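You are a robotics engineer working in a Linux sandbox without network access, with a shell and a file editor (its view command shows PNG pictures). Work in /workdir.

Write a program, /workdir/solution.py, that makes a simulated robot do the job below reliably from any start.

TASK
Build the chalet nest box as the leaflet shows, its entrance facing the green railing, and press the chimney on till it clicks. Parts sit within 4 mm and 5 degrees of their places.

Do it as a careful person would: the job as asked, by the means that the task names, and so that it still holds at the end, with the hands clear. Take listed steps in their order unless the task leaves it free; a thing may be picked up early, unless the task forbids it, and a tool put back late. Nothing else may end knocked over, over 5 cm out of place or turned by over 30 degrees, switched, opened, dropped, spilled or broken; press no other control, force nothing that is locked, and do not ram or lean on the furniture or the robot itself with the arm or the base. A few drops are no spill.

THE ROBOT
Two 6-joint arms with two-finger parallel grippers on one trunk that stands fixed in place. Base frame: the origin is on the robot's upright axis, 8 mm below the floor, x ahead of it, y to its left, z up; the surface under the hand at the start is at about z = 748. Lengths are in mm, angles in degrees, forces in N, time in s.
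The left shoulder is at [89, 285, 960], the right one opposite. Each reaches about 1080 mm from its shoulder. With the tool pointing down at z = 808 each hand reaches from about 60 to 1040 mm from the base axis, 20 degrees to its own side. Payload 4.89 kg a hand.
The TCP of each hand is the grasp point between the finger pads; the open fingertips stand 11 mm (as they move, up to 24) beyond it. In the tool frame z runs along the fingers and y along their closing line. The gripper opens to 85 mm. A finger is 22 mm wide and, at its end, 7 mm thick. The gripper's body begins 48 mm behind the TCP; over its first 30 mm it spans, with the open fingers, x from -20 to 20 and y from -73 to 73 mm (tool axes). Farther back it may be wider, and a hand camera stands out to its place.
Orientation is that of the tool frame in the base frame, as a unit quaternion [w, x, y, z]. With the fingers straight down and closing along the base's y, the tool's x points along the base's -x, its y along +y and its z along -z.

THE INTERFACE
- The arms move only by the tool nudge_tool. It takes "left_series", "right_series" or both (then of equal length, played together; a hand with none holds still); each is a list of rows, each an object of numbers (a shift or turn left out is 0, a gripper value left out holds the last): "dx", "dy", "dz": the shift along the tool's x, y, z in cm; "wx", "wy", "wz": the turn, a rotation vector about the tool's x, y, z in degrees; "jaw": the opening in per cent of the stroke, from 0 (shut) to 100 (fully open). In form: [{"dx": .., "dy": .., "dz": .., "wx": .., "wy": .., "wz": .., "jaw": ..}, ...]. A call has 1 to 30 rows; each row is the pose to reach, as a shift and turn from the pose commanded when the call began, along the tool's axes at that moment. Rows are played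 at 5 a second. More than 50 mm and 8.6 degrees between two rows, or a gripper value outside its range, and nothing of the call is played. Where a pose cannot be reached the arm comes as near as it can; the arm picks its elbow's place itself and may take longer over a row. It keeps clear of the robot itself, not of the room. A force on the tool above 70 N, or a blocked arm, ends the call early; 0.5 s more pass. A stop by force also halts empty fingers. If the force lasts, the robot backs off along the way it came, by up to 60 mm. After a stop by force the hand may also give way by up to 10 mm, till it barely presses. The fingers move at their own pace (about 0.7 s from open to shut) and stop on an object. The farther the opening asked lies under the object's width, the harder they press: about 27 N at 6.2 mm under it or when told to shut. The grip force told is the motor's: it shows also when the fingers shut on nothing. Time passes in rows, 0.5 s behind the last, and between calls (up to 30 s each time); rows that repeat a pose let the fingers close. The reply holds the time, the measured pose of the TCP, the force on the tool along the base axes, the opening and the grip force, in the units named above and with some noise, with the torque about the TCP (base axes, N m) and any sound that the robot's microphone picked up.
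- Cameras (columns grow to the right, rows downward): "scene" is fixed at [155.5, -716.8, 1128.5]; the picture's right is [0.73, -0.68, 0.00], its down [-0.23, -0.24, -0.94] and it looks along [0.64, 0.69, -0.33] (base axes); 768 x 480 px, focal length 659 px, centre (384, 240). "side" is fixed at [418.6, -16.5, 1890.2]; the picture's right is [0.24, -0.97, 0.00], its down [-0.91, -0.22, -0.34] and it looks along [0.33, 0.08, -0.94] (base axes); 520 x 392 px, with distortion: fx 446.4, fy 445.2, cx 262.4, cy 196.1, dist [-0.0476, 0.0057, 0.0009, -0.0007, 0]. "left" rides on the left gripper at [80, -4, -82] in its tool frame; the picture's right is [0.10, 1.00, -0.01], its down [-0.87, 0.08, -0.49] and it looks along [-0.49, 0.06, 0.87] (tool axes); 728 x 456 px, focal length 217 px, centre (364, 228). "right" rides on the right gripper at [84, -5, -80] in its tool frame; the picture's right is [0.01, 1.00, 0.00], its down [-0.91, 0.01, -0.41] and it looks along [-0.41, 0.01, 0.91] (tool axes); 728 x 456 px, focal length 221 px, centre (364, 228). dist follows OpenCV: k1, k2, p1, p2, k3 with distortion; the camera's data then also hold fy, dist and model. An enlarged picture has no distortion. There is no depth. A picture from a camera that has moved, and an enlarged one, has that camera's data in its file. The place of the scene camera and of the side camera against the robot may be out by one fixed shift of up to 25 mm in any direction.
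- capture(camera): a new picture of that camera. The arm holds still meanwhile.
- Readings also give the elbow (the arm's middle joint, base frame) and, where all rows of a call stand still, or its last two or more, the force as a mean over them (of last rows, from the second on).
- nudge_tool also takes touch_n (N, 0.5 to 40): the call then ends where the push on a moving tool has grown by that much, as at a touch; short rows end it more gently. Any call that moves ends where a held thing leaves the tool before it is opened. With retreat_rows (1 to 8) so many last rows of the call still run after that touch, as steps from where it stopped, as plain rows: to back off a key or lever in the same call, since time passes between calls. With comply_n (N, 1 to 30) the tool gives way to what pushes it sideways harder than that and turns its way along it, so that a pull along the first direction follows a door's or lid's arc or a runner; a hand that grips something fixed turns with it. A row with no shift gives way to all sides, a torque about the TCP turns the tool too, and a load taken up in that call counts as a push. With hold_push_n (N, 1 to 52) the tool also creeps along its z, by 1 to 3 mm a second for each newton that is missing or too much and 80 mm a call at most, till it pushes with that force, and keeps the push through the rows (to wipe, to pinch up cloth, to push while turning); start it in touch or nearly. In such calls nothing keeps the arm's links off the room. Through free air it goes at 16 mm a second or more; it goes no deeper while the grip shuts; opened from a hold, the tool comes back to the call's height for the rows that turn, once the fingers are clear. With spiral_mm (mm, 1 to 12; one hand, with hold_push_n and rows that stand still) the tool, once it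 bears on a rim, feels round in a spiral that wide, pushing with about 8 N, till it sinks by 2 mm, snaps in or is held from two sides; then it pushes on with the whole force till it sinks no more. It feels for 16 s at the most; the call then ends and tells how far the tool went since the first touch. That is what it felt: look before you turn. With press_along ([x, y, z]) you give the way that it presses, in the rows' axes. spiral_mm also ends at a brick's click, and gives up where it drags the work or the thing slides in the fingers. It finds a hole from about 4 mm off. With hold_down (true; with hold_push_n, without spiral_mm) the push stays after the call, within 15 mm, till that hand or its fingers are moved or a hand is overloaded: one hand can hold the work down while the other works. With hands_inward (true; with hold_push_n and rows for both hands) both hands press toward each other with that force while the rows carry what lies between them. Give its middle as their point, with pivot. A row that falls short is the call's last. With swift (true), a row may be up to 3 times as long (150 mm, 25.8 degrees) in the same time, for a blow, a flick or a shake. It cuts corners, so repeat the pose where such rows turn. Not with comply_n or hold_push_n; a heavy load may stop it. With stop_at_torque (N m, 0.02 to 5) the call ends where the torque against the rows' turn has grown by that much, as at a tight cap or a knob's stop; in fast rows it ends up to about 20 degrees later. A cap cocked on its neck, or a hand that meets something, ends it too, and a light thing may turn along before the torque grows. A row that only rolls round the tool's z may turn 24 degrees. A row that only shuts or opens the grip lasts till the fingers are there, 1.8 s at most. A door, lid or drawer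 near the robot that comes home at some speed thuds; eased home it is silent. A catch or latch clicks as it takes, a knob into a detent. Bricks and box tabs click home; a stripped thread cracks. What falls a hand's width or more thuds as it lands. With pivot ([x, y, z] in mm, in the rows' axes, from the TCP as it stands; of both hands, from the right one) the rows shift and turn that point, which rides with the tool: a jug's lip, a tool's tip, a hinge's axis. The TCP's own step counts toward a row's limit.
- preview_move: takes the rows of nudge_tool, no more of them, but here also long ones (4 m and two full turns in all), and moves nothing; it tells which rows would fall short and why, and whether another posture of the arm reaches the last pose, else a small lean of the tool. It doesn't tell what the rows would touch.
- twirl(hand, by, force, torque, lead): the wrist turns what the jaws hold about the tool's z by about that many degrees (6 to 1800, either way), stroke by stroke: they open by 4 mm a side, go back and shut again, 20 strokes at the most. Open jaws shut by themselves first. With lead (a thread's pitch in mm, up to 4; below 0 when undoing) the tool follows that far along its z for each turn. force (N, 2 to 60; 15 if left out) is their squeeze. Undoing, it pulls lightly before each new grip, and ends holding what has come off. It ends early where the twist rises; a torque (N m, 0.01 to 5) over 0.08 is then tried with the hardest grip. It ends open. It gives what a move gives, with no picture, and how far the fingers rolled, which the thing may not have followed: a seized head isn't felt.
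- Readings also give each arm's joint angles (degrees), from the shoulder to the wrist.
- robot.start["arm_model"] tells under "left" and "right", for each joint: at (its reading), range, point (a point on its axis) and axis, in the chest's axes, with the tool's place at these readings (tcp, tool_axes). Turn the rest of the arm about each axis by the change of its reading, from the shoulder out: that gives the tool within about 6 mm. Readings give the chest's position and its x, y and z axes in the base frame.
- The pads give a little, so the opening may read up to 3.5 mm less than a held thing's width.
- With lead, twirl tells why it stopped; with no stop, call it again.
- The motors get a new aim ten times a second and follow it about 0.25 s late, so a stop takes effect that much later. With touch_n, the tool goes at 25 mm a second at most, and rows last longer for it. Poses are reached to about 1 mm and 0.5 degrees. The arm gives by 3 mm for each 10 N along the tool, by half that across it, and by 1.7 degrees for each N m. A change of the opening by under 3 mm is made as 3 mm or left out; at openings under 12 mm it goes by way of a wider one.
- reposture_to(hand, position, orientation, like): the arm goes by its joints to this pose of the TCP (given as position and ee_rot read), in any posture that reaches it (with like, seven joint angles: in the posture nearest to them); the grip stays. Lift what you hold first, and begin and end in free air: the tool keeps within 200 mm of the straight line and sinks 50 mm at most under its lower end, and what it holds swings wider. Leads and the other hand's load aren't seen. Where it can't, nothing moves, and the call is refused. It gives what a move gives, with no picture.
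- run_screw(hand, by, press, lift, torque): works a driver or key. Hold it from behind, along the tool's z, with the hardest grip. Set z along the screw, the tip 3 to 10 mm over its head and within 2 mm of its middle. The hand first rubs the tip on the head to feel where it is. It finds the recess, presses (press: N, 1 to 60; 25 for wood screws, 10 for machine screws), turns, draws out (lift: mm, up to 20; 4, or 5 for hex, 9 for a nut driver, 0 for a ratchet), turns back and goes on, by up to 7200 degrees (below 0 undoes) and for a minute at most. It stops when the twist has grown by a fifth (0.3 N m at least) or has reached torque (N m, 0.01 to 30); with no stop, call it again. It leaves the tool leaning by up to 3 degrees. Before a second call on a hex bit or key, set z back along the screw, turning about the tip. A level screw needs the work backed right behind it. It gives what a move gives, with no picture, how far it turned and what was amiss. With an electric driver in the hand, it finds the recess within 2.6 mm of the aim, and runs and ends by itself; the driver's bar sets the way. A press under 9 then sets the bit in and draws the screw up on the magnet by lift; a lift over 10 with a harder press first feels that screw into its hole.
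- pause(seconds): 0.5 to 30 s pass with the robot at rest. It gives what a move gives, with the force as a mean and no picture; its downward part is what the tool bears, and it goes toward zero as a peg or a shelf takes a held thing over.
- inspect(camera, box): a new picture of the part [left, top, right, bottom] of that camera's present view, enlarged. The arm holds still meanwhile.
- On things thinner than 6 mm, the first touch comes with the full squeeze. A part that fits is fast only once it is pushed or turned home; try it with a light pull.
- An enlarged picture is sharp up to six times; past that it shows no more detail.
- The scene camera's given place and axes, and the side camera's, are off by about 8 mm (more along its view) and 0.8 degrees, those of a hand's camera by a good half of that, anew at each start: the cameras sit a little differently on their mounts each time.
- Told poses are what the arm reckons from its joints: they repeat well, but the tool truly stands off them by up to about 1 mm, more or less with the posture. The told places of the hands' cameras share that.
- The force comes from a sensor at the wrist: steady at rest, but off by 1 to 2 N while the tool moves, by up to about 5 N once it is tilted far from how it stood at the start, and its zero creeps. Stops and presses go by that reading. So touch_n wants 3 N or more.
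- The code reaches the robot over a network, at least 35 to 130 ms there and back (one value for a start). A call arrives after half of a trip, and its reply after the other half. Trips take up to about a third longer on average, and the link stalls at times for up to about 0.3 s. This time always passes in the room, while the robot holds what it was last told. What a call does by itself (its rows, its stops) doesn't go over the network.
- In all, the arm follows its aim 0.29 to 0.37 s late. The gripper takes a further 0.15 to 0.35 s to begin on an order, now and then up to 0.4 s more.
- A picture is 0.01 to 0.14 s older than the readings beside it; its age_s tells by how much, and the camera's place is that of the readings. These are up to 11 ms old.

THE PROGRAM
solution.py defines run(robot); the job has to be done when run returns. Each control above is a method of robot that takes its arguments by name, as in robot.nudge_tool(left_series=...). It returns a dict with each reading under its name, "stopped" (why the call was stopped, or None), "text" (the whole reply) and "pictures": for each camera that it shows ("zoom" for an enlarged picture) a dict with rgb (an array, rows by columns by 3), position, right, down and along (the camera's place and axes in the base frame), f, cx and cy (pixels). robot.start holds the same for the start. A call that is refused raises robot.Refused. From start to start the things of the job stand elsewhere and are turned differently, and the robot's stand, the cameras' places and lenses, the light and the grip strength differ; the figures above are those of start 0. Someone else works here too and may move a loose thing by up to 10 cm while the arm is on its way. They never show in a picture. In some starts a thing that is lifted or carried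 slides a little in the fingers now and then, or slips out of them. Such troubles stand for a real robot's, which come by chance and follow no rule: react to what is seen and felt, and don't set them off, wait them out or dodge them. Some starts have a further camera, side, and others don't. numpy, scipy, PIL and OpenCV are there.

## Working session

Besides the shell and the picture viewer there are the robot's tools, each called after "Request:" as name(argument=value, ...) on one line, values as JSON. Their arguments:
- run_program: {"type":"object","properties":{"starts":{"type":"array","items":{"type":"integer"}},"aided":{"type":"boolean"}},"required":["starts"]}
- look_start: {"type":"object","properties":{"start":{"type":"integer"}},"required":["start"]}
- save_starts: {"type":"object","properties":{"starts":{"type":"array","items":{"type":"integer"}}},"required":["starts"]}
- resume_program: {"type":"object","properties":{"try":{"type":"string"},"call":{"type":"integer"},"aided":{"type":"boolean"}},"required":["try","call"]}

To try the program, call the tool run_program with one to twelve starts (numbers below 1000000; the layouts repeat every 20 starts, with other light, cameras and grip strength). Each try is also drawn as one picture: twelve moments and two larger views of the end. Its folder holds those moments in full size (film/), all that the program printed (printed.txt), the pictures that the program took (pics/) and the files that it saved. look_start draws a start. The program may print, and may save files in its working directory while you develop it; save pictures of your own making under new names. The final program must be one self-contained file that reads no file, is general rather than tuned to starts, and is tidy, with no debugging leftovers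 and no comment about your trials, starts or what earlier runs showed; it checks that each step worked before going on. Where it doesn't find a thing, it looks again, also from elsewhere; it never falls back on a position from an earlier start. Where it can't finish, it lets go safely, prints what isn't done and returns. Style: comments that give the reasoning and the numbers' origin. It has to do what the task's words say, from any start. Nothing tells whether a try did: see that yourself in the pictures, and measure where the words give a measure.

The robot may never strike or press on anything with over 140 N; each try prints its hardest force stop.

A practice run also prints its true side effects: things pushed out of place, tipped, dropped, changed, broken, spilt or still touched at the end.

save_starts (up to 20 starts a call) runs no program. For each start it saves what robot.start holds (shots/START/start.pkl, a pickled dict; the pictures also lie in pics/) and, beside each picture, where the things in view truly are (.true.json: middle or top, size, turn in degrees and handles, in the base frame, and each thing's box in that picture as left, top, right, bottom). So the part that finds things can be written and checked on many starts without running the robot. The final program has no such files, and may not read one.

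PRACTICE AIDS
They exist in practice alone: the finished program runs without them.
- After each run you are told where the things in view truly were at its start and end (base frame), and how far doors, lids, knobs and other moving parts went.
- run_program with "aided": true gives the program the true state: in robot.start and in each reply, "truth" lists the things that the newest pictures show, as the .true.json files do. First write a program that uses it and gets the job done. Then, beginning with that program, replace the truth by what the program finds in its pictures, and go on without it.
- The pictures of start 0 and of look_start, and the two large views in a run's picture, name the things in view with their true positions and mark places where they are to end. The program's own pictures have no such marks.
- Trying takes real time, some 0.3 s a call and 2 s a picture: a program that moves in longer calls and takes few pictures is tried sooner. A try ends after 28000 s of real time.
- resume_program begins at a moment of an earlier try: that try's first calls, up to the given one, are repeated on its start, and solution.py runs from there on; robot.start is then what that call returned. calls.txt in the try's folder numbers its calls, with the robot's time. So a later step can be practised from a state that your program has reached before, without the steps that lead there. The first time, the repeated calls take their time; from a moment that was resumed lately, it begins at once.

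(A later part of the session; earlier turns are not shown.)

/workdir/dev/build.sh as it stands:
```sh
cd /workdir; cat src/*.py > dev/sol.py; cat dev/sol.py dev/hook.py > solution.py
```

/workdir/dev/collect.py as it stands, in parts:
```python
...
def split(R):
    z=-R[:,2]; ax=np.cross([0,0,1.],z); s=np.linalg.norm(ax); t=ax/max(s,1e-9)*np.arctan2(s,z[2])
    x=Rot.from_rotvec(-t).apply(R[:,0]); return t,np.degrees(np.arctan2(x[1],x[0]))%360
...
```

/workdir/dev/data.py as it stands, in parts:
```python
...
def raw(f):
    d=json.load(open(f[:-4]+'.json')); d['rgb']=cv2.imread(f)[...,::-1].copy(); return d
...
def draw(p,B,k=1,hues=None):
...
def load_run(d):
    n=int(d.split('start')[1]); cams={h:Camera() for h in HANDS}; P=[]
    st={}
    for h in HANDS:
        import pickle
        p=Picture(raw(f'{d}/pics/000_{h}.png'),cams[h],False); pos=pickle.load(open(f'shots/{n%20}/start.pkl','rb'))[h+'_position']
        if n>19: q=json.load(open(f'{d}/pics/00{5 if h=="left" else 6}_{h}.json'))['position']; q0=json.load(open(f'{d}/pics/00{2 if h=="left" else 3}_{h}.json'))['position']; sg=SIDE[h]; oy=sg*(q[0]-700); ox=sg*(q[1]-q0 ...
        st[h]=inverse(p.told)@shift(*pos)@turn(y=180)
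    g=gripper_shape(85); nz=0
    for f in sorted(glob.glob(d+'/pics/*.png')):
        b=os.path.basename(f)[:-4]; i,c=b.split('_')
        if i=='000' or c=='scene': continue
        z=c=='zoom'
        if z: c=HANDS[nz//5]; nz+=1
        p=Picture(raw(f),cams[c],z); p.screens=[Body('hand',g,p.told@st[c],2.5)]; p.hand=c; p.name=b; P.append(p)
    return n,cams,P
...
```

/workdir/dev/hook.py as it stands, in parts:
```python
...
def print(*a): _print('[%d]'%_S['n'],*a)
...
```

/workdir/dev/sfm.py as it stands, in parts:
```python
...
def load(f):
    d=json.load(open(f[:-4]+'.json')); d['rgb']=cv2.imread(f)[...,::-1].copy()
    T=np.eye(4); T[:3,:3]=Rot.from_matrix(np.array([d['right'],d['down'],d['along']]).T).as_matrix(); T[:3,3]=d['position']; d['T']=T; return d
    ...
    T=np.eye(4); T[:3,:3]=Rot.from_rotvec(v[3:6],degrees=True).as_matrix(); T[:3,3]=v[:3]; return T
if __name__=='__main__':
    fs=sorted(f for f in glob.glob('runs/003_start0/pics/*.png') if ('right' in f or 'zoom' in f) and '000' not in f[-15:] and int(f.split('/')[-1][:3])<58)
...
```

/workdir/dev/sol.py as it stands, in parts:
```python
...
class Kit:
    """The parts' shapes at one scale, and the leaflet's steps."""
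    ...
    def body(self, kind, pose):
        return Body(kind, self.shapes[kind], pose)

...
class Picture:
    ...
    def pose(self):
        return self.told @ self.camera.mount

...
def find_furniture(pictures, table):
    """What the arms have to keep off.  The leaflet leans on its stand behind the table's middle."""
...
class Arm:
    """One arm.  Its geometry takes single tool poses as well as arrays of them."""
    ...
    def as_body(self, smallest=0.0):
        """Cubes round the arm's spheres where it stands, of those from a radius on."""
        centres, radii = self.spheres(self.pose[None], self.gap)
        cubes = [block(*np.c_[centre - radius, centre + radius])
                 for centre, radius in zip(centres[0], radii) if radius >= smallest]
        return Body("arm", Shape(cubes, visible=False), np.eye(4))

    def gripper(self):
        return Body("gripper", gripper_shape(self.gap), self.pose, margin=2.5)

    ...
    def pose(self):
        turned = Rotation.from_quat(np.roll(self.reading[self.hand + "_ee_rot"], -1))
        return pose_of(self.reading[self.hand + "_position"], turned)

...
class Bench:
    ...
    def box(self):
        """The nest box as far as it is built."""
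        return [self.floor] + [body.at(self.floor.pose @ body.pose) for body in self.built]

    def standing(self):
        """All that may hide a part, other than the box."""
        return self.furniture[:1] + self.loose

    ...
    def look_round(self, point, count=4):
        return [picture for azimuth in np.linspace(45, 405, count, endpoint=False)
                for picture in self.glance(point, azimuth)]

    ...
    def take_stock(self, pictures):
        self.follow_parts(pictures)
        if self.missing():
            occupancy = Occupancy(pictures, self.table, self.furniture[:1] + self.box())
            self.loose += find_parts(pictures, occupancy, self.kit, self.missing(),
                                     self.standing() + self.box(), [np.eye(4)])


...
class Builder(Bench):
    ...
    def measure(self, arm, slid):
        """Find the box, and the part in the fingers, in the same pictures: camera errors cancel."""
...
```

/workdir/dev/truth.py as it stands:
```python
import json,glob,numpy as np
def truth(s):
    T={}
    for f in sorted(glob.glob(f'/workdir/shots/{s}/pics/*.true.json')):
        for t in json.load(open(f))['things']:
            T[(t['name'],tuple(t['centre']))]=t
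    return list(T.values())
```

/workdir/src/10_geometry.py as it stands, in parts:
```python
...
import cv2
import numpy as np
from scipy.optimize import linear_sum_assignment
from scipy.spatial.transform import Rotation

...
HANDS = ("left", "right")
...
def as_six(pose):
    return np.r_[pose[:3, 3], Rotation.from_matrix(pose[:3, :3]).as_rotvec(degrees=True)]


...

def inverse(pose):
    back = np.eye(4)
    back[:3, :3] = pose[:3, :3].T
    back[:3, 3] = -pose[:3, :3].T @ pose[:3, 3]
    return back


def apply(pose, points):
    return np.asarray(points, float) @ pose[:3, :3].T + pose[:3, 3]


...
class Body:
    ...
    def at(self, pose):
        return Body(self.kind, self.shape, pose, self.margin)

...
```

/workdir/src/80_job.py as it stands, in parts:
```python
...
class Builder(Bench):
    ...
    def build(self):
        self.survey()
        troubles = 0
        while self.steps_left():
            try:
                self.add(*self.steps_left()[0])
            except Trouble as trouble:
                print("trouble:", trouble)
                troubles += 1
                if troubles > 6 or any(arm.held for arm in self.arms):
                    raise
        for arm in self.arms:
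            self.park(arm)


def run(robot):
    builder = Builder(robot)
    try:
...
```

Request:
run_program(starts=[1,4], aided=true)

```text
start 1: the program ran to its end; ended at 248 s after 193 calls; force stops 0; side effects: none; picture: runs/007_start1/film.png
truly, at the start (base frame, mm): nest box floor middle [614.0, 29.0, 759.0], turned -87.0 degrees; long log middle [513.0, -148.0, 753.0], turned 175.0 degrees; long log middle [537.0, 208.0, 753.0], turned 165.0 degrees; short log middle [606.0, -110.0, 753.0], turned -8.0 degrees; short log middle [760.0, 79.0, 753.0], turned -85.0 degrees; long log middle [777.0, -168.0, 753.0], turned 90.0 degrees; long log middle [567.0, -262.0, 753.0], turned 0.0 degrees; short log middle [563.0, -206.0, 753.0], turned 1.0 degrees; short log middle [563.0, 274.0, 753.0], turned -2.0 degrees; long log middle [765.0, 378.0, 753.0], turned 24.0 degrees; long log middle [516.0, 402.0, 753.0], turned -3.0 degrees; entrance gable middle [705.0, -157.0, 763.0], turned -99.0 degrees; plain gable middle [501.0, 340.0, 763.0], turned -176.0 degrees; ridge beam middle [803.0, 320.0, 756.0], turned 6.0 degrees; roof board middle [611.0, 550.0, 744.0], turned 122.0 degrees; roof board middle [486.0, -413.0, 744.0], turned 10.0 degrees
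truly, at the end (base frame, mm): nest box floor middle [614.0, 29.0, 759.0], turned -87.0 degrees; long log middle [513.0, -148.0, 753.0], turned 175.0 degrees; long log middle [627.0, 84.0, 779.0], turned -178.0 degrees; short log middle [620.0, 25.0, 858.0], turned 73.0 degrees; short log middle [760.0, 79.0, 753.0], turned -85.0 degrees; long log middle [632.0, -25.0, 779.0], turned 2.0 degrees; long log middle [633.0, -25.0, 819.0], turned 2.0 degrees; short log middle [563.0, 27.0, 799.0], turned 93.0 degrees; short log middle [697.0, 32.0, 799.0], turned -87.0 degrees; long log middle [628.0, 84.0, 819.0], turned 2.0 degrees; long log middle [516.0, 402.0, 753.0], turned -3.0 degrees; entrance gable middle [705.0, -157.0, 763.0], turned -99.0 degrees; plain gable middle [501.0, 340.0, 763.0], turned -176.0 degrees; ridge beam middle [803.0, 320.0, 756.0], turned 6.0 degrees; roof board middle [611.0, 550.0, 744.0], turned 122.0 degrees; roof board middle [486.0, -413.0, 744.0], turned 10.0 degrees
 confirm 0.79 [ 0.4 -0.6  0.7 -0.2  0.2 -0.1]
[112] PICK short log [562.9 274.  754.1] left cost 17 pitch -0 lean 0 [ 0.  -0.  38.9] t 109.6
[119]   picked d [-0.4  0.4  0.2  0.   0.  -0. ] gap 14.0 sup 0.86
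[122]   meas floor [ 0.4 -0.4  0.3 -0.2] held [ 0.2  0.2  0.7  0.4 -0.   0.2] sup 0.75
[125]   meas floor [-0.3 -0.3 -0.1 -0.1] held [ 0.1  0.   0.3  0.3 -0.  -0.2] sup 0.81
[127]   down [-0.2  0.5  0.6 -0.  -0.   0. ] F [-1.4  0.7  9.3]
[131]   confirm 0.79 [ 0.  -1.   0.2 -0.9  0.2 -0.1]
[131] PICK long log [ 566.4 -262.2  754. ] right cost 17 pitch -0 lean 0 [ 0.  -0.  38.9] t 150.4
[138]   picked d [-0.5 -0.9  0.2 -0.   0.   0.1] gap 14.0 sup 0.89
[141]   meas floor [ 0.4  0.1 -0.3  0.3] held [-0.2 -0.1  1.8  0.2 -0.   0.1] sup 0.80
[144]   meas floor [ 0.3 -0.1 -0.   0. ] held [ 3.   0.2 -1.5 -0.  -3.3 -0.4] sup 0.41
[146]   down [ 0.5  0.2 -0.5 -0.  -0.5  0.1] F [1.6 0.4 5.9]
[150]   confirm 0.48 [ 0.5 -1.5  4.2 -2.4  0.3  0.1]
[150] PICK long log [765.7 378.2 754.1] left cost 12 pitch -0 lean 0 [-0.   0.  38.9] t 175.1
[157]   picked d [-0.1 -0.1  0.5  0.  -0.   0.1] gap 14.0 sup 0.86
[160]   meas floor [-0.1  0.9  0.6 -0. ] held [-2.8 -0.2 -5.5  0.   1.6  0.1] sup 0.31
[163]   meas floor [-0.5 -0.   0.4  0. ] held [ 0.3 -0.1  1.  -0.   1.2  0. ] sup 0.69
[165]   down [-0.5 -0.1 -2.5  0.1  0.6  0. ] F [ 0.3 -0.3  5.1]
[169]   confirm 0.86 [-0.5 -0.4 -1.2 -0.1  1.3 -0.2]
[169] PICK short log [ 605.4 -110.2  754.1] right cost 38 pitch -0 lean 0 [-0.   0.  38.9] t 197.8
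[176]   picked d [-0.2 -0.   0.2  0.  -0.   0. ] gap 14.0 sup 0.88
[179]   meas floor [1.  1.6 1.2 0.4] held [-0.  -0.1  0.6  0.1 -0.2  0. ] sup 0.82
[182]   meas floor [-3.1  1.3  0.1 -0.1] held [ 0.3  0.1  0.1  0.  -0.2 -0.1] sup 0.84
[184]   down [ 0.7 -0.4 20.5 -0.3 -0.5 -3.7] F [0.  0.6 0.3]
[187]   meas floor [-0.7 -0.6 -0.   0. ] held [ 0.  -0.1 -0.2  0.   0.1 -0. ] sup 0.85
[189]   down [  0.7  -0.    1.9  -0.7  -0.6 -19.8] F [-7.5  0.  30.4]
[193]   confirm 0.00 [ 0.  0.  0.  0. -0.  0.]
[193] trouble: no hand can take the short log to its place
[193] trouble: no hand can take the short log to its place
[193] trouble: no hand can take the short log to its place
[193] trouble: no hand can take the short log to its place
[193] trouble: no hand can take the short log to its place
[193] trouble: no hand can take the short log to its place
[193] trouble: no hand can take the short log to its place
[193] not finished: no hand can take the short log to its place
[193] END cpu 553

start 4: the program ran to its end; ended at 218 s after 153 calls; force stops 0; side effects: none; picture: runs/007_start4/film.png
truly, at the start (base frame, mm): nest box floor middle [594.0, 20.0, 763.0], turned 170.0 degrees; long log middle [721.0, -211.0, 756.0], turned -83.0 degrees; long log middle [845.0, 201.0, 756.0], turned 85.0 degrees; short log middle [768.0, -84.0, 756.0], turned -25.0 degrees; short log middle [623.0, 177.0, 756.0], turned -16.0 degrees; long log middle [637.0, 251.0, 756.0], turned -13.0 degrees; long log middle [697.0, 291.0, 756.0], turned -16.0 degrees; short log middle [596.0, -159.0, 756.0], turned -2.0 degrees; short log middle [800.0, -436.0, 756.0], turned -27.0 degrees; long log middle [663.0, 374.0, 756.0], turned -18.0 degrees; long log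 middle [809.0, 431.0, 756.0], turned -1.0 degrees; entrance gable middle [773.0, -194.0, 767.0], turned -94.0 degrees; plain gable middle [479.0, -268.0, 767.0], turned -27.0 degrees; ridge beam middle [809.0, 261.0, 759.0], turned -101.0 degrees; roof board middle [558.0, 488.0, 747.0], turned -83.0 degrees; roof board middle [582.0, -430.0, 747.0], turned -54.0 degrees
truly, at the end (base frame, mm): nest box floor middle [594.0, 20.0, 763.0], turned 170.0 degrees; long log middle [721.0, -211.0, 756.0], turned -83.0 degrees; long log middle [535.0, 15.0, 783.0], turned 80.0 degrees; short log middle [604.0, 73.0, 804.0], turned -10.0 degrees; short log middle [623.0, 177.0, 756.0], turned -16.0 degrees; long log middle [637.0, 251.0, 756.0], turned -13.0 degrees; long log middle [646.0, -5.0, 824.0], turned -101.0 degrees; short log middle [591.0, -137.0, 743.0], turned -8.0 degrees; short log middle [578.0, -64.0, 804.0], turned -10.0 degrees; long log middle [647.0, -6.0, 783.0], turned -100.0 degrees; long log middle [535.0, 14.0, 824.0], turned -101.0 degrees; entrance gable middle [773.0, -194.0, 767.0], turned -94.0 degrees; plain gable middle [479.0, -268.0, 767.0], turned -27.0 degrees; ridge beam middle [809.0, 261.0, 759.0], turned -101.0 degrees; roof board middle [558.0, 488.0, 747.0], turned -83.0 degrees; roof board middle [582.0, -430.0, 747.0], turned -54.0 degrees
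.4  0.  -0.   0.1] sup 0.76
[66]   meas floor [ 0.   0.   0.2 -0. ] held [ 0.2  0.3  0.2  0.1  0.1 -0. ] sup 0.78
[68]   down [-0.5  0.4 -0.1  0.2  0.1  0.1] F [-2.4  0.7  8.2]
[72]   confirm 0.80 [ 0.5 -0.1  0.6 -0.5 -0.3  0. ]
[72] PICK short log [768.  -85.7 757.9] left cost 26 pitch -0 lean 0 [-0.   0.  39.4] t 109.0
[78]   picked d [-0.7  1.1  0.1 -0.  -0.  -0. ] gap 14.3 sup 0.87
[81]   meas floor [-0.8  0.3  0.1  0.2] held [-0.4 -0.3 -1.3 -0.  -0.  -0. ] sup 0.84
[84]   meas floor [-0.2 -0.1  0.1 -0. ] held [ 0.1 -0.4 -0.1  0.   0.1  0.1] sup 0.84
[86]   down [ 0.3 -0.4 -0.1 -0.   0.2  0. ] F [-0.9  0.5 10. ]
[90]   confirm 0.87 [-0.1  0.2 -0.  -0.1  0.1  0.1]
[90] PICK short log [ 799.6 -438.4  758. ] right cost 12 pitch -0 lean 0 [-0.   0.  39.4] t 43.5
[97]   picked d [-0.1  0.3  0.2 -0.  -0.   0.1] gap 14.3 sup 0.87
[100]   meas floor [-1.1 -0.6 -0.4 -0.1] held [ 0.1 -1.   0.5  0.  -0.1 -0. ] sup 0.81
[103]   meas floor [ 0.1 -0.   0.3  0. ] held [-0.   0.1 -0.1  0.   0.  -0. ] sup 0.79
[105]   down [-0.6 -0.1 -0.3  0.  -0.  -0.1] F [-0.2  0.   1.2]
[109]   confirm 0.87 [ 0.2 -0.1 -0.1 -0.3  0.1 -0. ]
[109] PICK long log [809.2 430.1 757.9] left cost 14 pitch -0 lean 0 [-0.   0.  39.4] t 133.9
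[116]   picked d [-0.3  0.   0.   0.  -0.  -0. ] gap 14.3 sup 0.90
[119]   meas floor [1.5 0.7 0.3 0. ] held [ 0.1 -0.1  0.6 -0.1 -0.2  0.1] sup 0.80
[122]   meas floor [ 0.2  0.  -0.   0. ] held [-0.  -0.1 -0.3 -0.1 -0.   0. ] sup 0.80
[124]   down [ 0.6 -1.3 -0.7  0.  -0.4  0.1] F [-0.5  0.2  6.5]
[128]   confirm 0.86 [-0.3  1.3 -0.2 -0.  -0.  -0. ]
[128] PICK long log [697.7 289.9 757.9] left cost 18 pitch -0 lean 0 [-0.   0.  39.4] t 181.2
[134]   picked d [-0.5  0.4  0.2 -0.  -0.   0. ] gap 14.3 sup 0.90
[137]   meas floor [-0.2  0.3  0.2 -0.2] held [ 0.4  0.1 -2.   0.2  0.   0.1] sup 0.78
[140]   meas floor [-0.  -0.1  0.4  0.1] held [0.3 0.1 1.2 0.2 0.  0.2] sup 0.76
[142]   down [ 0.4  0.7  0.5  0.2 -0.1  0. ] F [0.  0.  0.9]
[146]   confirm 0.78 [ 0.4 -0.2 -0.2 -1.   0.  -0.2]
[146] PICK short log [ 596.2 -160.6  757.9] right cost 38 pitch -12 lean 0 [ 2.9 -0.  41.2] t 158.9
[153]   !! ['stopped in row 4 (right hand): the held thing left the tool; the commanded pose is now the measured one']
[153] trouble: stopped in row 4 (right hand): the held thing left the tool; the commanded pose is now the measured one
[153] not finished: stopped in row 4 (right hand): the held thing left the tool; the commanded pose is now the measured one
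[153] END cpu 23
```

```bash
cd /workdir && head -3 runs/007_start1/printed.txt; head -1 runs/007_start4/printed.txt; sed -n 183,191p runs/007_start1/calls.txt | cut -c1-200; cat > dev/rp.py <<'E'
from data import *
import pickle,types
np.set_printoptions(suppress=True,precision=1,linewidth=200)
def states(d):
    f=open(d+'/states.pkl','rb'); S={}
    while True:
        try: s=pickle.load(f); S[s['n']]=s
        except EOFError: return S
def restore(B,s):
    for c,m,g in zip([a.camera for a in B.arms]+[B.scene_camera],s['mount'],s['grey']): c.mount=m; c.grey=g
    for a,aim,r in zip(B.arms,s['aim'],s['reading']): a.aim=aim; a.reading=r
    if s['table'] is not None: B.table=s['table']; B.furniture=find_furniture([],B.table); B.furniture[0].pose=s['leaflet']
    if s['scale']:
        B.kit=Kit(s['scale']); B.floor=B.kit.body('floor',s['floor']); B.loose=[B.kit.body(*b) for b in s['loose']]; B.built=[B.kit.body(*min(B.kit.steps,key=lambda st:np.abs(st[1]-b[1]).sum())) for b in s['built']]
        for a,h in zip(B.arms,s['held']): a.held=h and B.kit.body(*h)
    return B
class Run:
    def __init__(s,d):
        s.d=d if '/' in d else 'runs/'+d.replace('_','_start'); s.S=states(s.d); s.n=int(s.d.split('start')[1].split('_')[0]); s.start=pickle.load(open(f'shots/{s.n%20}/start.pkl','rb'))
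    def bench(s,n): return restore(Builder(types.SimpleNamespace(start=s.start)),s.S[n])
    def pic(s,n,B):
        st=s.S[n]; A=[Arm(B.robot,h) for h in HANDS]
        for a,r in zip(A,st['reading']): a.reading=r
        scr=[a.gripper() for a in A]+([a.as_body(25) for a in A] if st['cam']==2 else [])
        return Picture(raw(glob.glob(f'{s.d}/pics/{n:03d}_*.png')[0]),([a.camera for a in B.arms]+[B.scene_camera])[st['cam']],scr)
    def show(s,n,B=None,plain=False):
        B=B or s.bench(n); p=s.pic(n,B)
        if plain: p.screens=[]
        im=draw(p,[] if plain or not B.kit else B.standing()+B.box()+[a.held.at(a.pose@a.held.pose) for a in B.arms if a.held]); cv2.putText(im,f'{s.n}:{n} '+s.S[n]['by'],(3,14),0,.5,(0,255,255)); return im
def sheet(ims,n=2,k=1,f='v/a.jpg'):
    ims=[cv2.resize(i,(int(728*k),int(456*k)),interpolation=cv2.INTER_AREA if k<1 else cv2.INTER_CUBIC) for i in ims]; ims+=[ims[0]*0]*(-len(ims)%n)
    cv2.imwrite(f,np.vstack([np.hstack(ims[i:i+n]) for i in range(0,len(ims),n)]),[1,92])
if __name__=='__main__':
    ims=[]
    for a in sys.argv[1:]:
        if '_' in a: R=Run(a); continue
        n=int(a.rstrip('p')); ims.append(R.show(min(R.S,key=lambda k:abs(k-n)),plain=a[-1]=='p'))
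    sheet(ims,*((2,1) if len(ims)<5 else (3,.75)))
E
sed -i 's/Picture(raw(f.{d}\/pics\/000_{h}.png.),cams\[h\],False)/Picture(raw(f"{d}\/pics\/000_{h}.png"),cams[h])/; s/Picture(raw(f),cams\[c\],z)/Picture(raw(f),cams[c])/' dev/data.py
python dev/rp.py 007_1 143 144 186 187; python - <<'E'
import sys; sys.path.insert(0,'dev')
from rp import *
R=Run('007_1')
for n in (178,181,186,192): print(R.S[n]['reading'][1], as_six(R.S[n]['aim'][1]))
E
```

```text
[36] survey scale 0.992 table [598.   46.  735.7   0. ] leaflet [206.9   4.1   0.6] missing [] [array([ 2.2,  2.2,  3.4,  0.1, -0. , -0.1]), array([-1. , -1.4, -8.3, -0. , -0.1,  0.2]), array([ 1.9,  8.2, -7. ,  0.3,  0.7, -0.4])] cpu 19
[36] PICK long log [ 776.7 -167.8  754.1] right cost 21 pitch -0 lean 0 [-0.   0.  38.9] t 41.6
[42]   picked d [-0.3  0.   0.2  0.  -0.   0. ] gap 14.0 sup 0.89
[36] survey scale 1.029 table [663.3  11.6 737.2  -3.7] leaflet [205.8  -0.3  -0.1] missing ['entrance gable'] [array([ 2.3, -4.2,  5.1, -0.2, -0.2, -0.3]), array([-2.5,  0.2,  4. , -0. ,  0.1,  0.3]), array([  7.8, -13.5,  -4.8,   0.1,  -0.4,   0.7])] cpu 17
183 237.9 s nudge_tool
184 239.3 s nudge_tool
185 240.1 s nudge_tool
186 240.2 s inspect
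187 240.3 s inspect
188 242.1 s nudge_tool
189 244.3 s nudge_tool
190 246.2 s nudge_tool
191 247.5 s nudge_tool
{'right_position': [561.9, 25.6, 903.9], 'right_ee_rot': [-0.003, 0.722, -0.692, -0.002], 'right_force': [-0.4, -0.4, -0.1], 'right_moment': [0.05, -0.04, 0.0], 'right_finger_gap': 14.0, 'right_grasp_force': 33.8, 'right_joint angles': [30.0, 29.6, 0.0, 88.4, 118.3, 89.7, -62.4], 'right_elbow': [239.0, -309.2, 1329.0], "right joints allow a turn about the tool's z of": [230.0, -110.0]} [ 562.2   26.   903.4 -129.9  124.5    0.1]
{'right_position': [563.5, 24.1, 885.8], 'right_ee_rot': [-0.002, 0.722, -0.692, -0.001], 'right_force': [-0.7, 0.1, 0.3], 'right_moment': [-0.01, -0.11, -0.01], 'right_finger_gap': 14.0, 'right_grasp_force': 33.8, 'right_joint angles': [29.8, 30.9, 0.0, 89.4, 120.4, 89.7, -62.6], 'right_elbow': [246.0, -306.0, 1325.0], "right joints allow a turn about the tool's z of": [230.0, -110.0]} [ 563.9   24.3  886.1 -129.9  124.6   -0.1]
{'right_position': [583.4, 24.2, 880.1], 'right_ee_rot': [-0.001, -0.702, 0.713, -0.002], 'right_force': [0.1, 0.4, -0.5], 'right_moment': [-0.07, 0.0, 0.01], 'right_finger_gap': 14.0, 'right_grasp_force': 33.9, 'right_joint angles': [29.2, 33.2, 0.0, 86.3, 119.5, 90.3, -59.9], 'right_elbow': [260.0, -300.0, 1316.0], "right joints allow a turn about the tool's z of": [230.0, -110.0]} [ 583.6   24.4  879.9  126.4 -128.     0.4]
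{'right_position': [620.7, 26.7, 863.1], 'right_ee_rot': [0.001, -0.595, 0.804, 0.0], 'right_force': [-0.1, 0.1, -0.9], 'right_moment': [0.0, -0.01, 0.01], 'right_finger_gap': 25.2, 'right_grasp_force': 0.2, 'right_joint angles': [27.8, 37.9, 0.0, 81.1, 119.2, 90.0, -45.2], 'right_elbow': [288.1, -292.0, 1295.2], "right joints allow a turn about the tool's z of": [220.0, -130.0]} [ 620.7   26.7  863.1 -107.   144.6   -0. ]Traceback (most recent call last):
  File "/workdir/dev/rp.py", line 37, in <module>
    n=int(a.rstrip('p')); ims.append(R.show(min(R.S,key=lambda k:abs(k-n)),plain=a[-1]=='p'))
                                     ~~~~~~^^^^^^^^^^^^^^^^^^^^^^^^^^^^^^^^^^^^^^^^^^^^^^^^^
  File "/workdir/dev/rp.py", line 27, in show
    B=B or s.bench(n); p=s.pic(n,B)
                         ~~~~~^^^^^
  File "/workdir/dev/rp.py", line 25, in pic
    return Picture(raw(glob.glob(f'{s.d}/pics/{n:03d}_*.png')[0]),([a.camera for a in B.arms]+[B.scene_camera])[st['cam']],scr)
                       ~~~~~~~~~~~~~~~~~~~~~~~~~~~~~~~~~~~~~~^^^
IndexError: list index out of range
```

View /workdir/v/a.jpg

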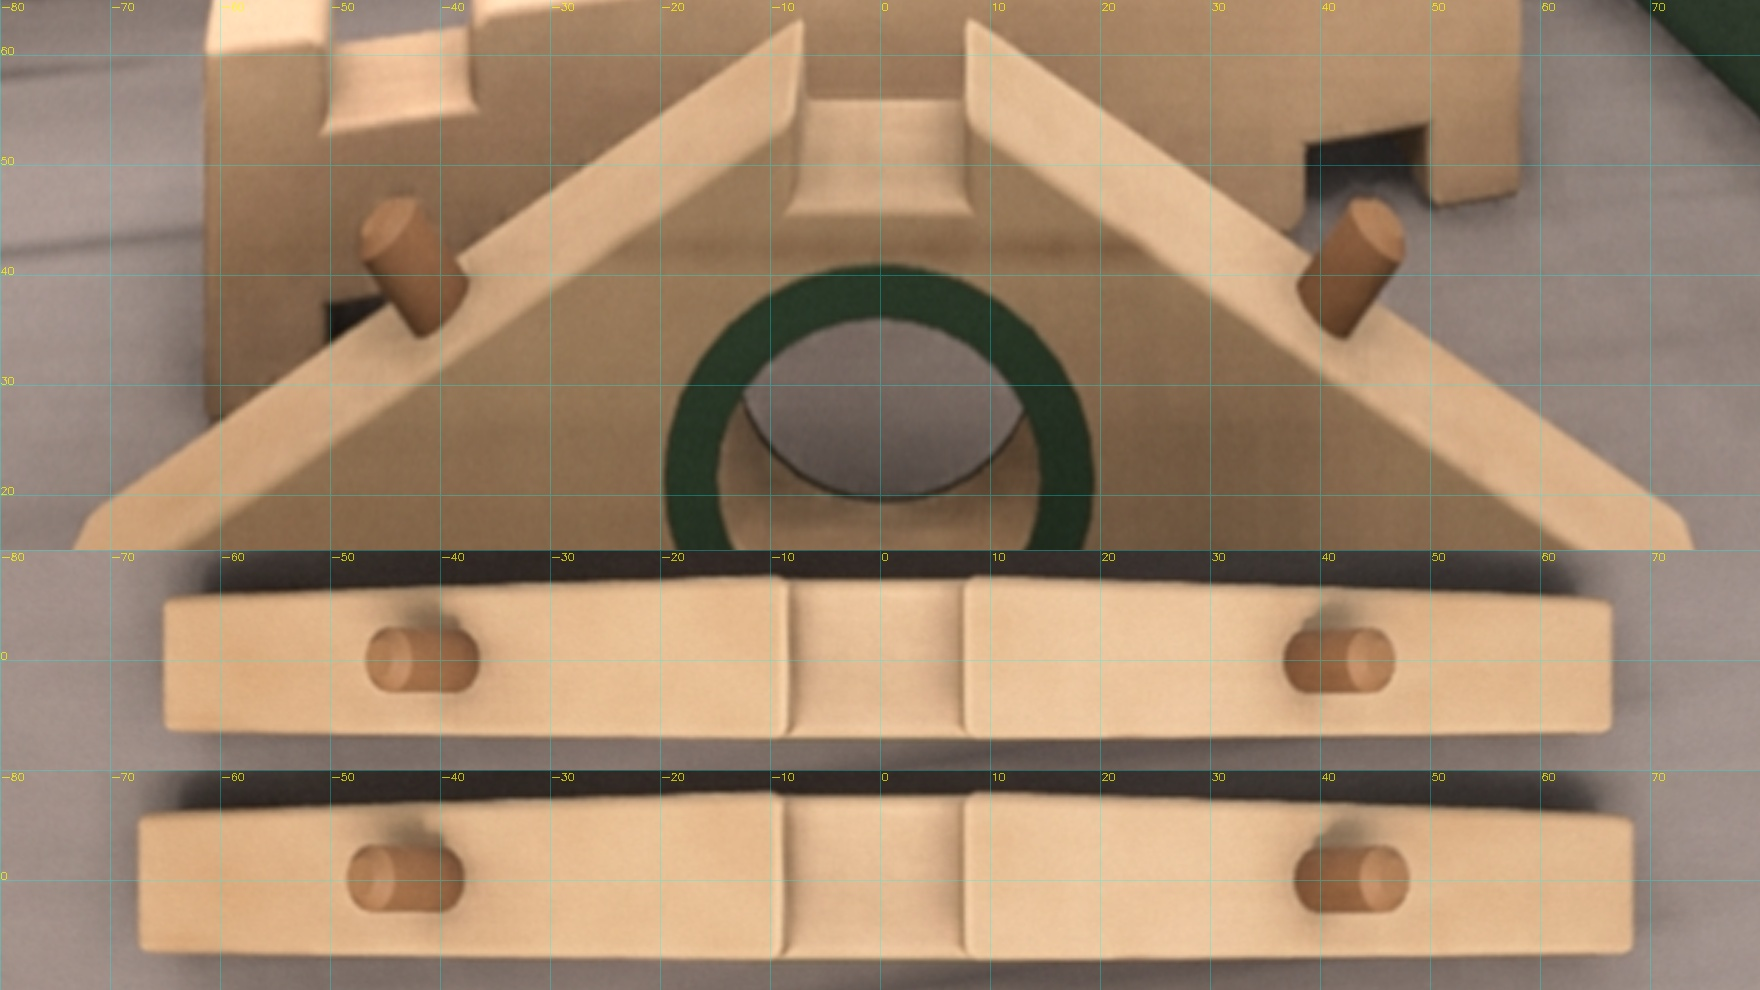

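```bash
cd /workdir && ls runs/007_start1/pics | grep png | tr '\n' ' '; du -sh runs/007_start1; df -h . | tail -1; python - <<'E'
import sys; sys.path.insert(0,'dev')
from rp import *
R=Run('007_1')
for n in (143,162,178,181,186,192): print(n,np.linalg.det(R.S[n]['floor'])-1)
E
```

```text
000_left.png 000_right.png 000_scene.png 000_side.png 002_zoom.png 004_zoom.png 007_zoom.png 009_zoom.png 011_zoom.png 014_zoom.png 016_zoom.png 019_zoom.png 021_zoom.png 024_zoom.png 026_zoom.png 028_zoom.png 032_zoom.png 034_zoom.png 038_zoom.png 040_zoom.png 043_zoom.png 045_zoom.png 053_zoom.png 054_zoom.png 056_zoom.png 057_zoom.png 064_zoom.png 065_zoom.png 069_zoom.png 076_zoom.png 077_zoom.png 079_zoom.png 080_zoom.png 087_zoom.png 088_zoom.png 092_zoom.png 099_zoom.png 100_zoom.png 102_zoom.png 103_zoom.png 108_zoom.png 109_zoom.png 113_zoom.png 114_zoom.png 119_zoom.png 120_zoom.png 124_zoom.png 125_zoom.png 131_zoom.png 132_zoom.png 136_zoom.png 143_zoom.png 144_zoom.png 146_zoom.png 147_zoom.png 152_zoom.png 153_zoom.png 157_zoom.png 164_zoom.png 165_zoom.png 167_zoom.png 168_zoom.png 173_zoom.png 174_zoom.png 178_zoom.png 185_zoom.png 186_zoom.png 188_zoom.png 189_zoom.png 194_zoom.png 195_zoom.png 199_zoom.png 206_zoom.png 207_zoom.png 209_zoom.png 210_zoom.png 214_zoom.png 215_zoom.png 221_zoom.png 222_zoom.png 44M	runs/007_start1
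/dev/vda        252G  1.8G   80G   3% /
143 -3.448353404045257e-05
162 -0.0016882955249477583
178 -0.011758379640871341
181 -0.07946144357715101
186 -0.43986348577917755
192 -0.9448596622360592
```

```bash
cd /workdir && python - <<'E'
s=open('src/10_geometry.py').read()
a=s.index("def inverse("); b=s.index("def apply(")
s=s[:a]+s[b:]
s=s.replace("import numpy as np\n","import numpy as np\nfrom numpy.linalg import inv as inverse\n")
open('src/10_geometry.py','w').write(s)
s=open('dev/rp.py').read()
s=s.replace("glob.glob(f'{s.d}/pics/{n:03d}_*.png')[0]","sorted(glob.glob(f'{s.d}/pics/*_zoom.png'),key=lambda f:int(os.path.basename(f).split('_')[0]))[len(glob.glob(f'{s.d}/pics/000_zoom.png'))+sorted(s.S).index(n)]")
open('dev/rp.py','w').write(s)
E
sh dev/build.sh; python dev/rp.py 007_1 140 141 143 144
```

```text
(no output)
```

View /workdir/v/a.jpg

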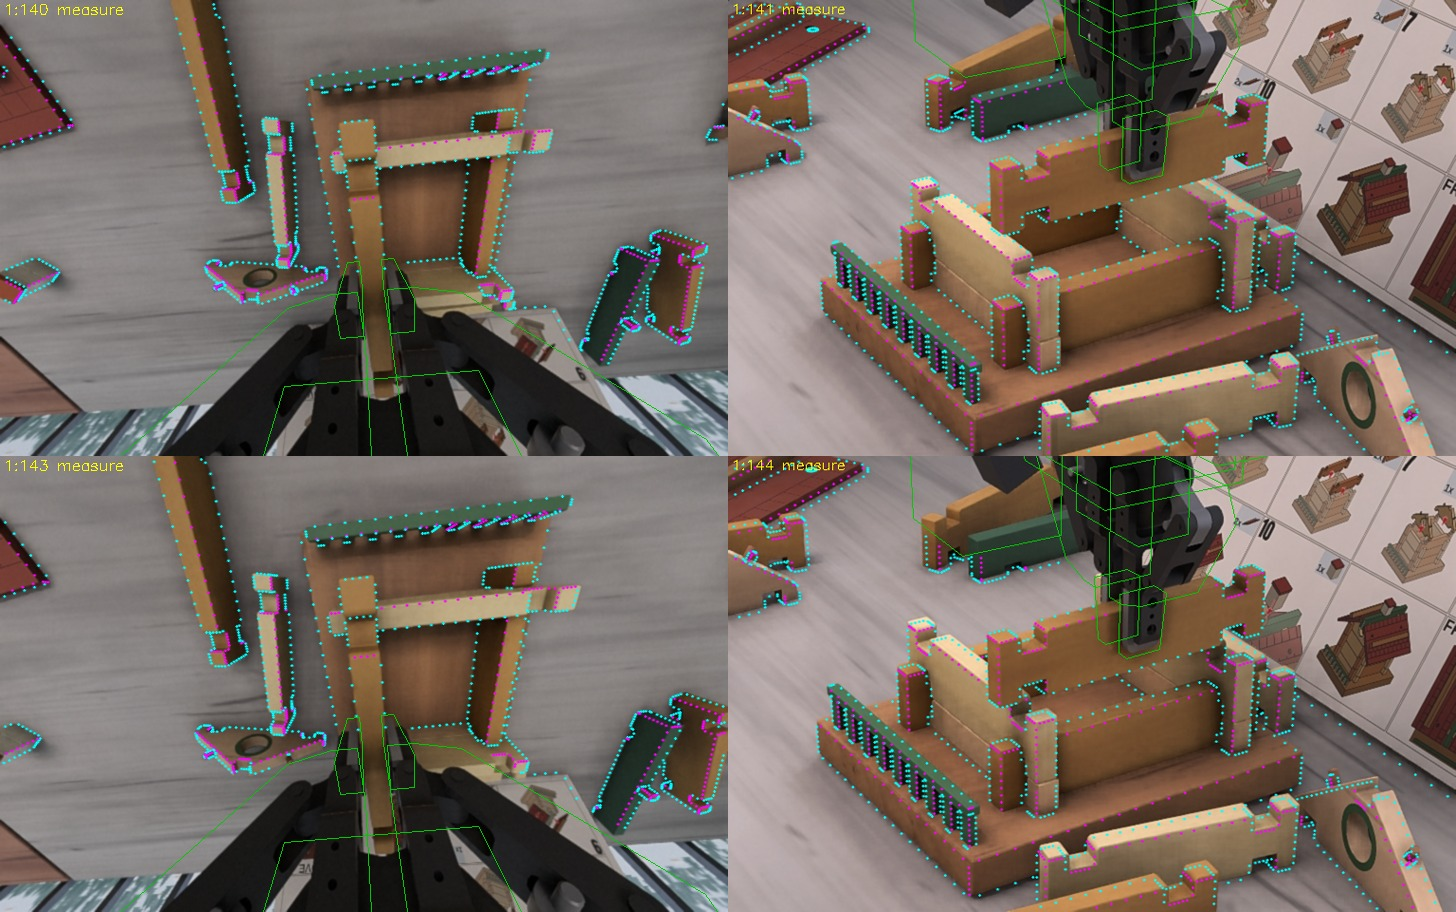

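```bash
cd /workdir && cat >> dev/rp.py <<'E'
def replay(R,n):
    """bench at picture call n whose look/watch give the recorded pictures in turn"""
    B=R.bench(n); q=[k for k in sorted(R.S) if k>=n]
    B.look=lambda *a,**k:R.pic(q.pop(0),B); B.watch=B.look; return B
E
python - <<'E'
import sys; sys.path.insert(0,'dev')
from rp import *
R=Run('007_1')
for n in (143,159):
    B=replay(R,n); a=[a for a in B.arms if a.held][0]; h=a.held.pose; m=B.scene_camera.mount; print(np.linalg.det(m)); print(B.measure(a,4),as_six(inverse(h)@a.held.pose),as_six(m),as_six(B.scene_camera.mount))
E
```

```text
1.001377115448342
0.7704680092805333 [ 0.3  0.1 -1.6  0.2 -0.   0. ] [11.4  6.9 -6.1  0.3  0.2 -0.5] [11.7  7.8 -5.9  0.3  0.2 -0.5]
1.0096797250574214
0.33378537292269794 [-0.4 -0.   3.2  0.  -0.1  0.3] [10.3 -1.8 -6.2  0.4  0.2 -0.4] [12.  -1.4 -8.6  0.2  0.1 -0.3]
```

```bash
cd /workdir && python - <<'E'
s=open('src/80_job.py').read()
s=s.replace('''                if troubles > 6 or any(arm.held for arm in self.arms):
''','''                for arm in self.arms:
                    if arm.held and "left the tool" in str(trouble):
                        arm.held = None
                        self.take_stock(self.look_round(np.r_[arm.pose[:2, 3], self.table[2, 3]]))
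                if troubles > 3 or any(arm.held for arm in self.arms):
''')
open('src/80_job.py','w').write(s)
E
sh dev/build.sh
```

```text
(no output)
```

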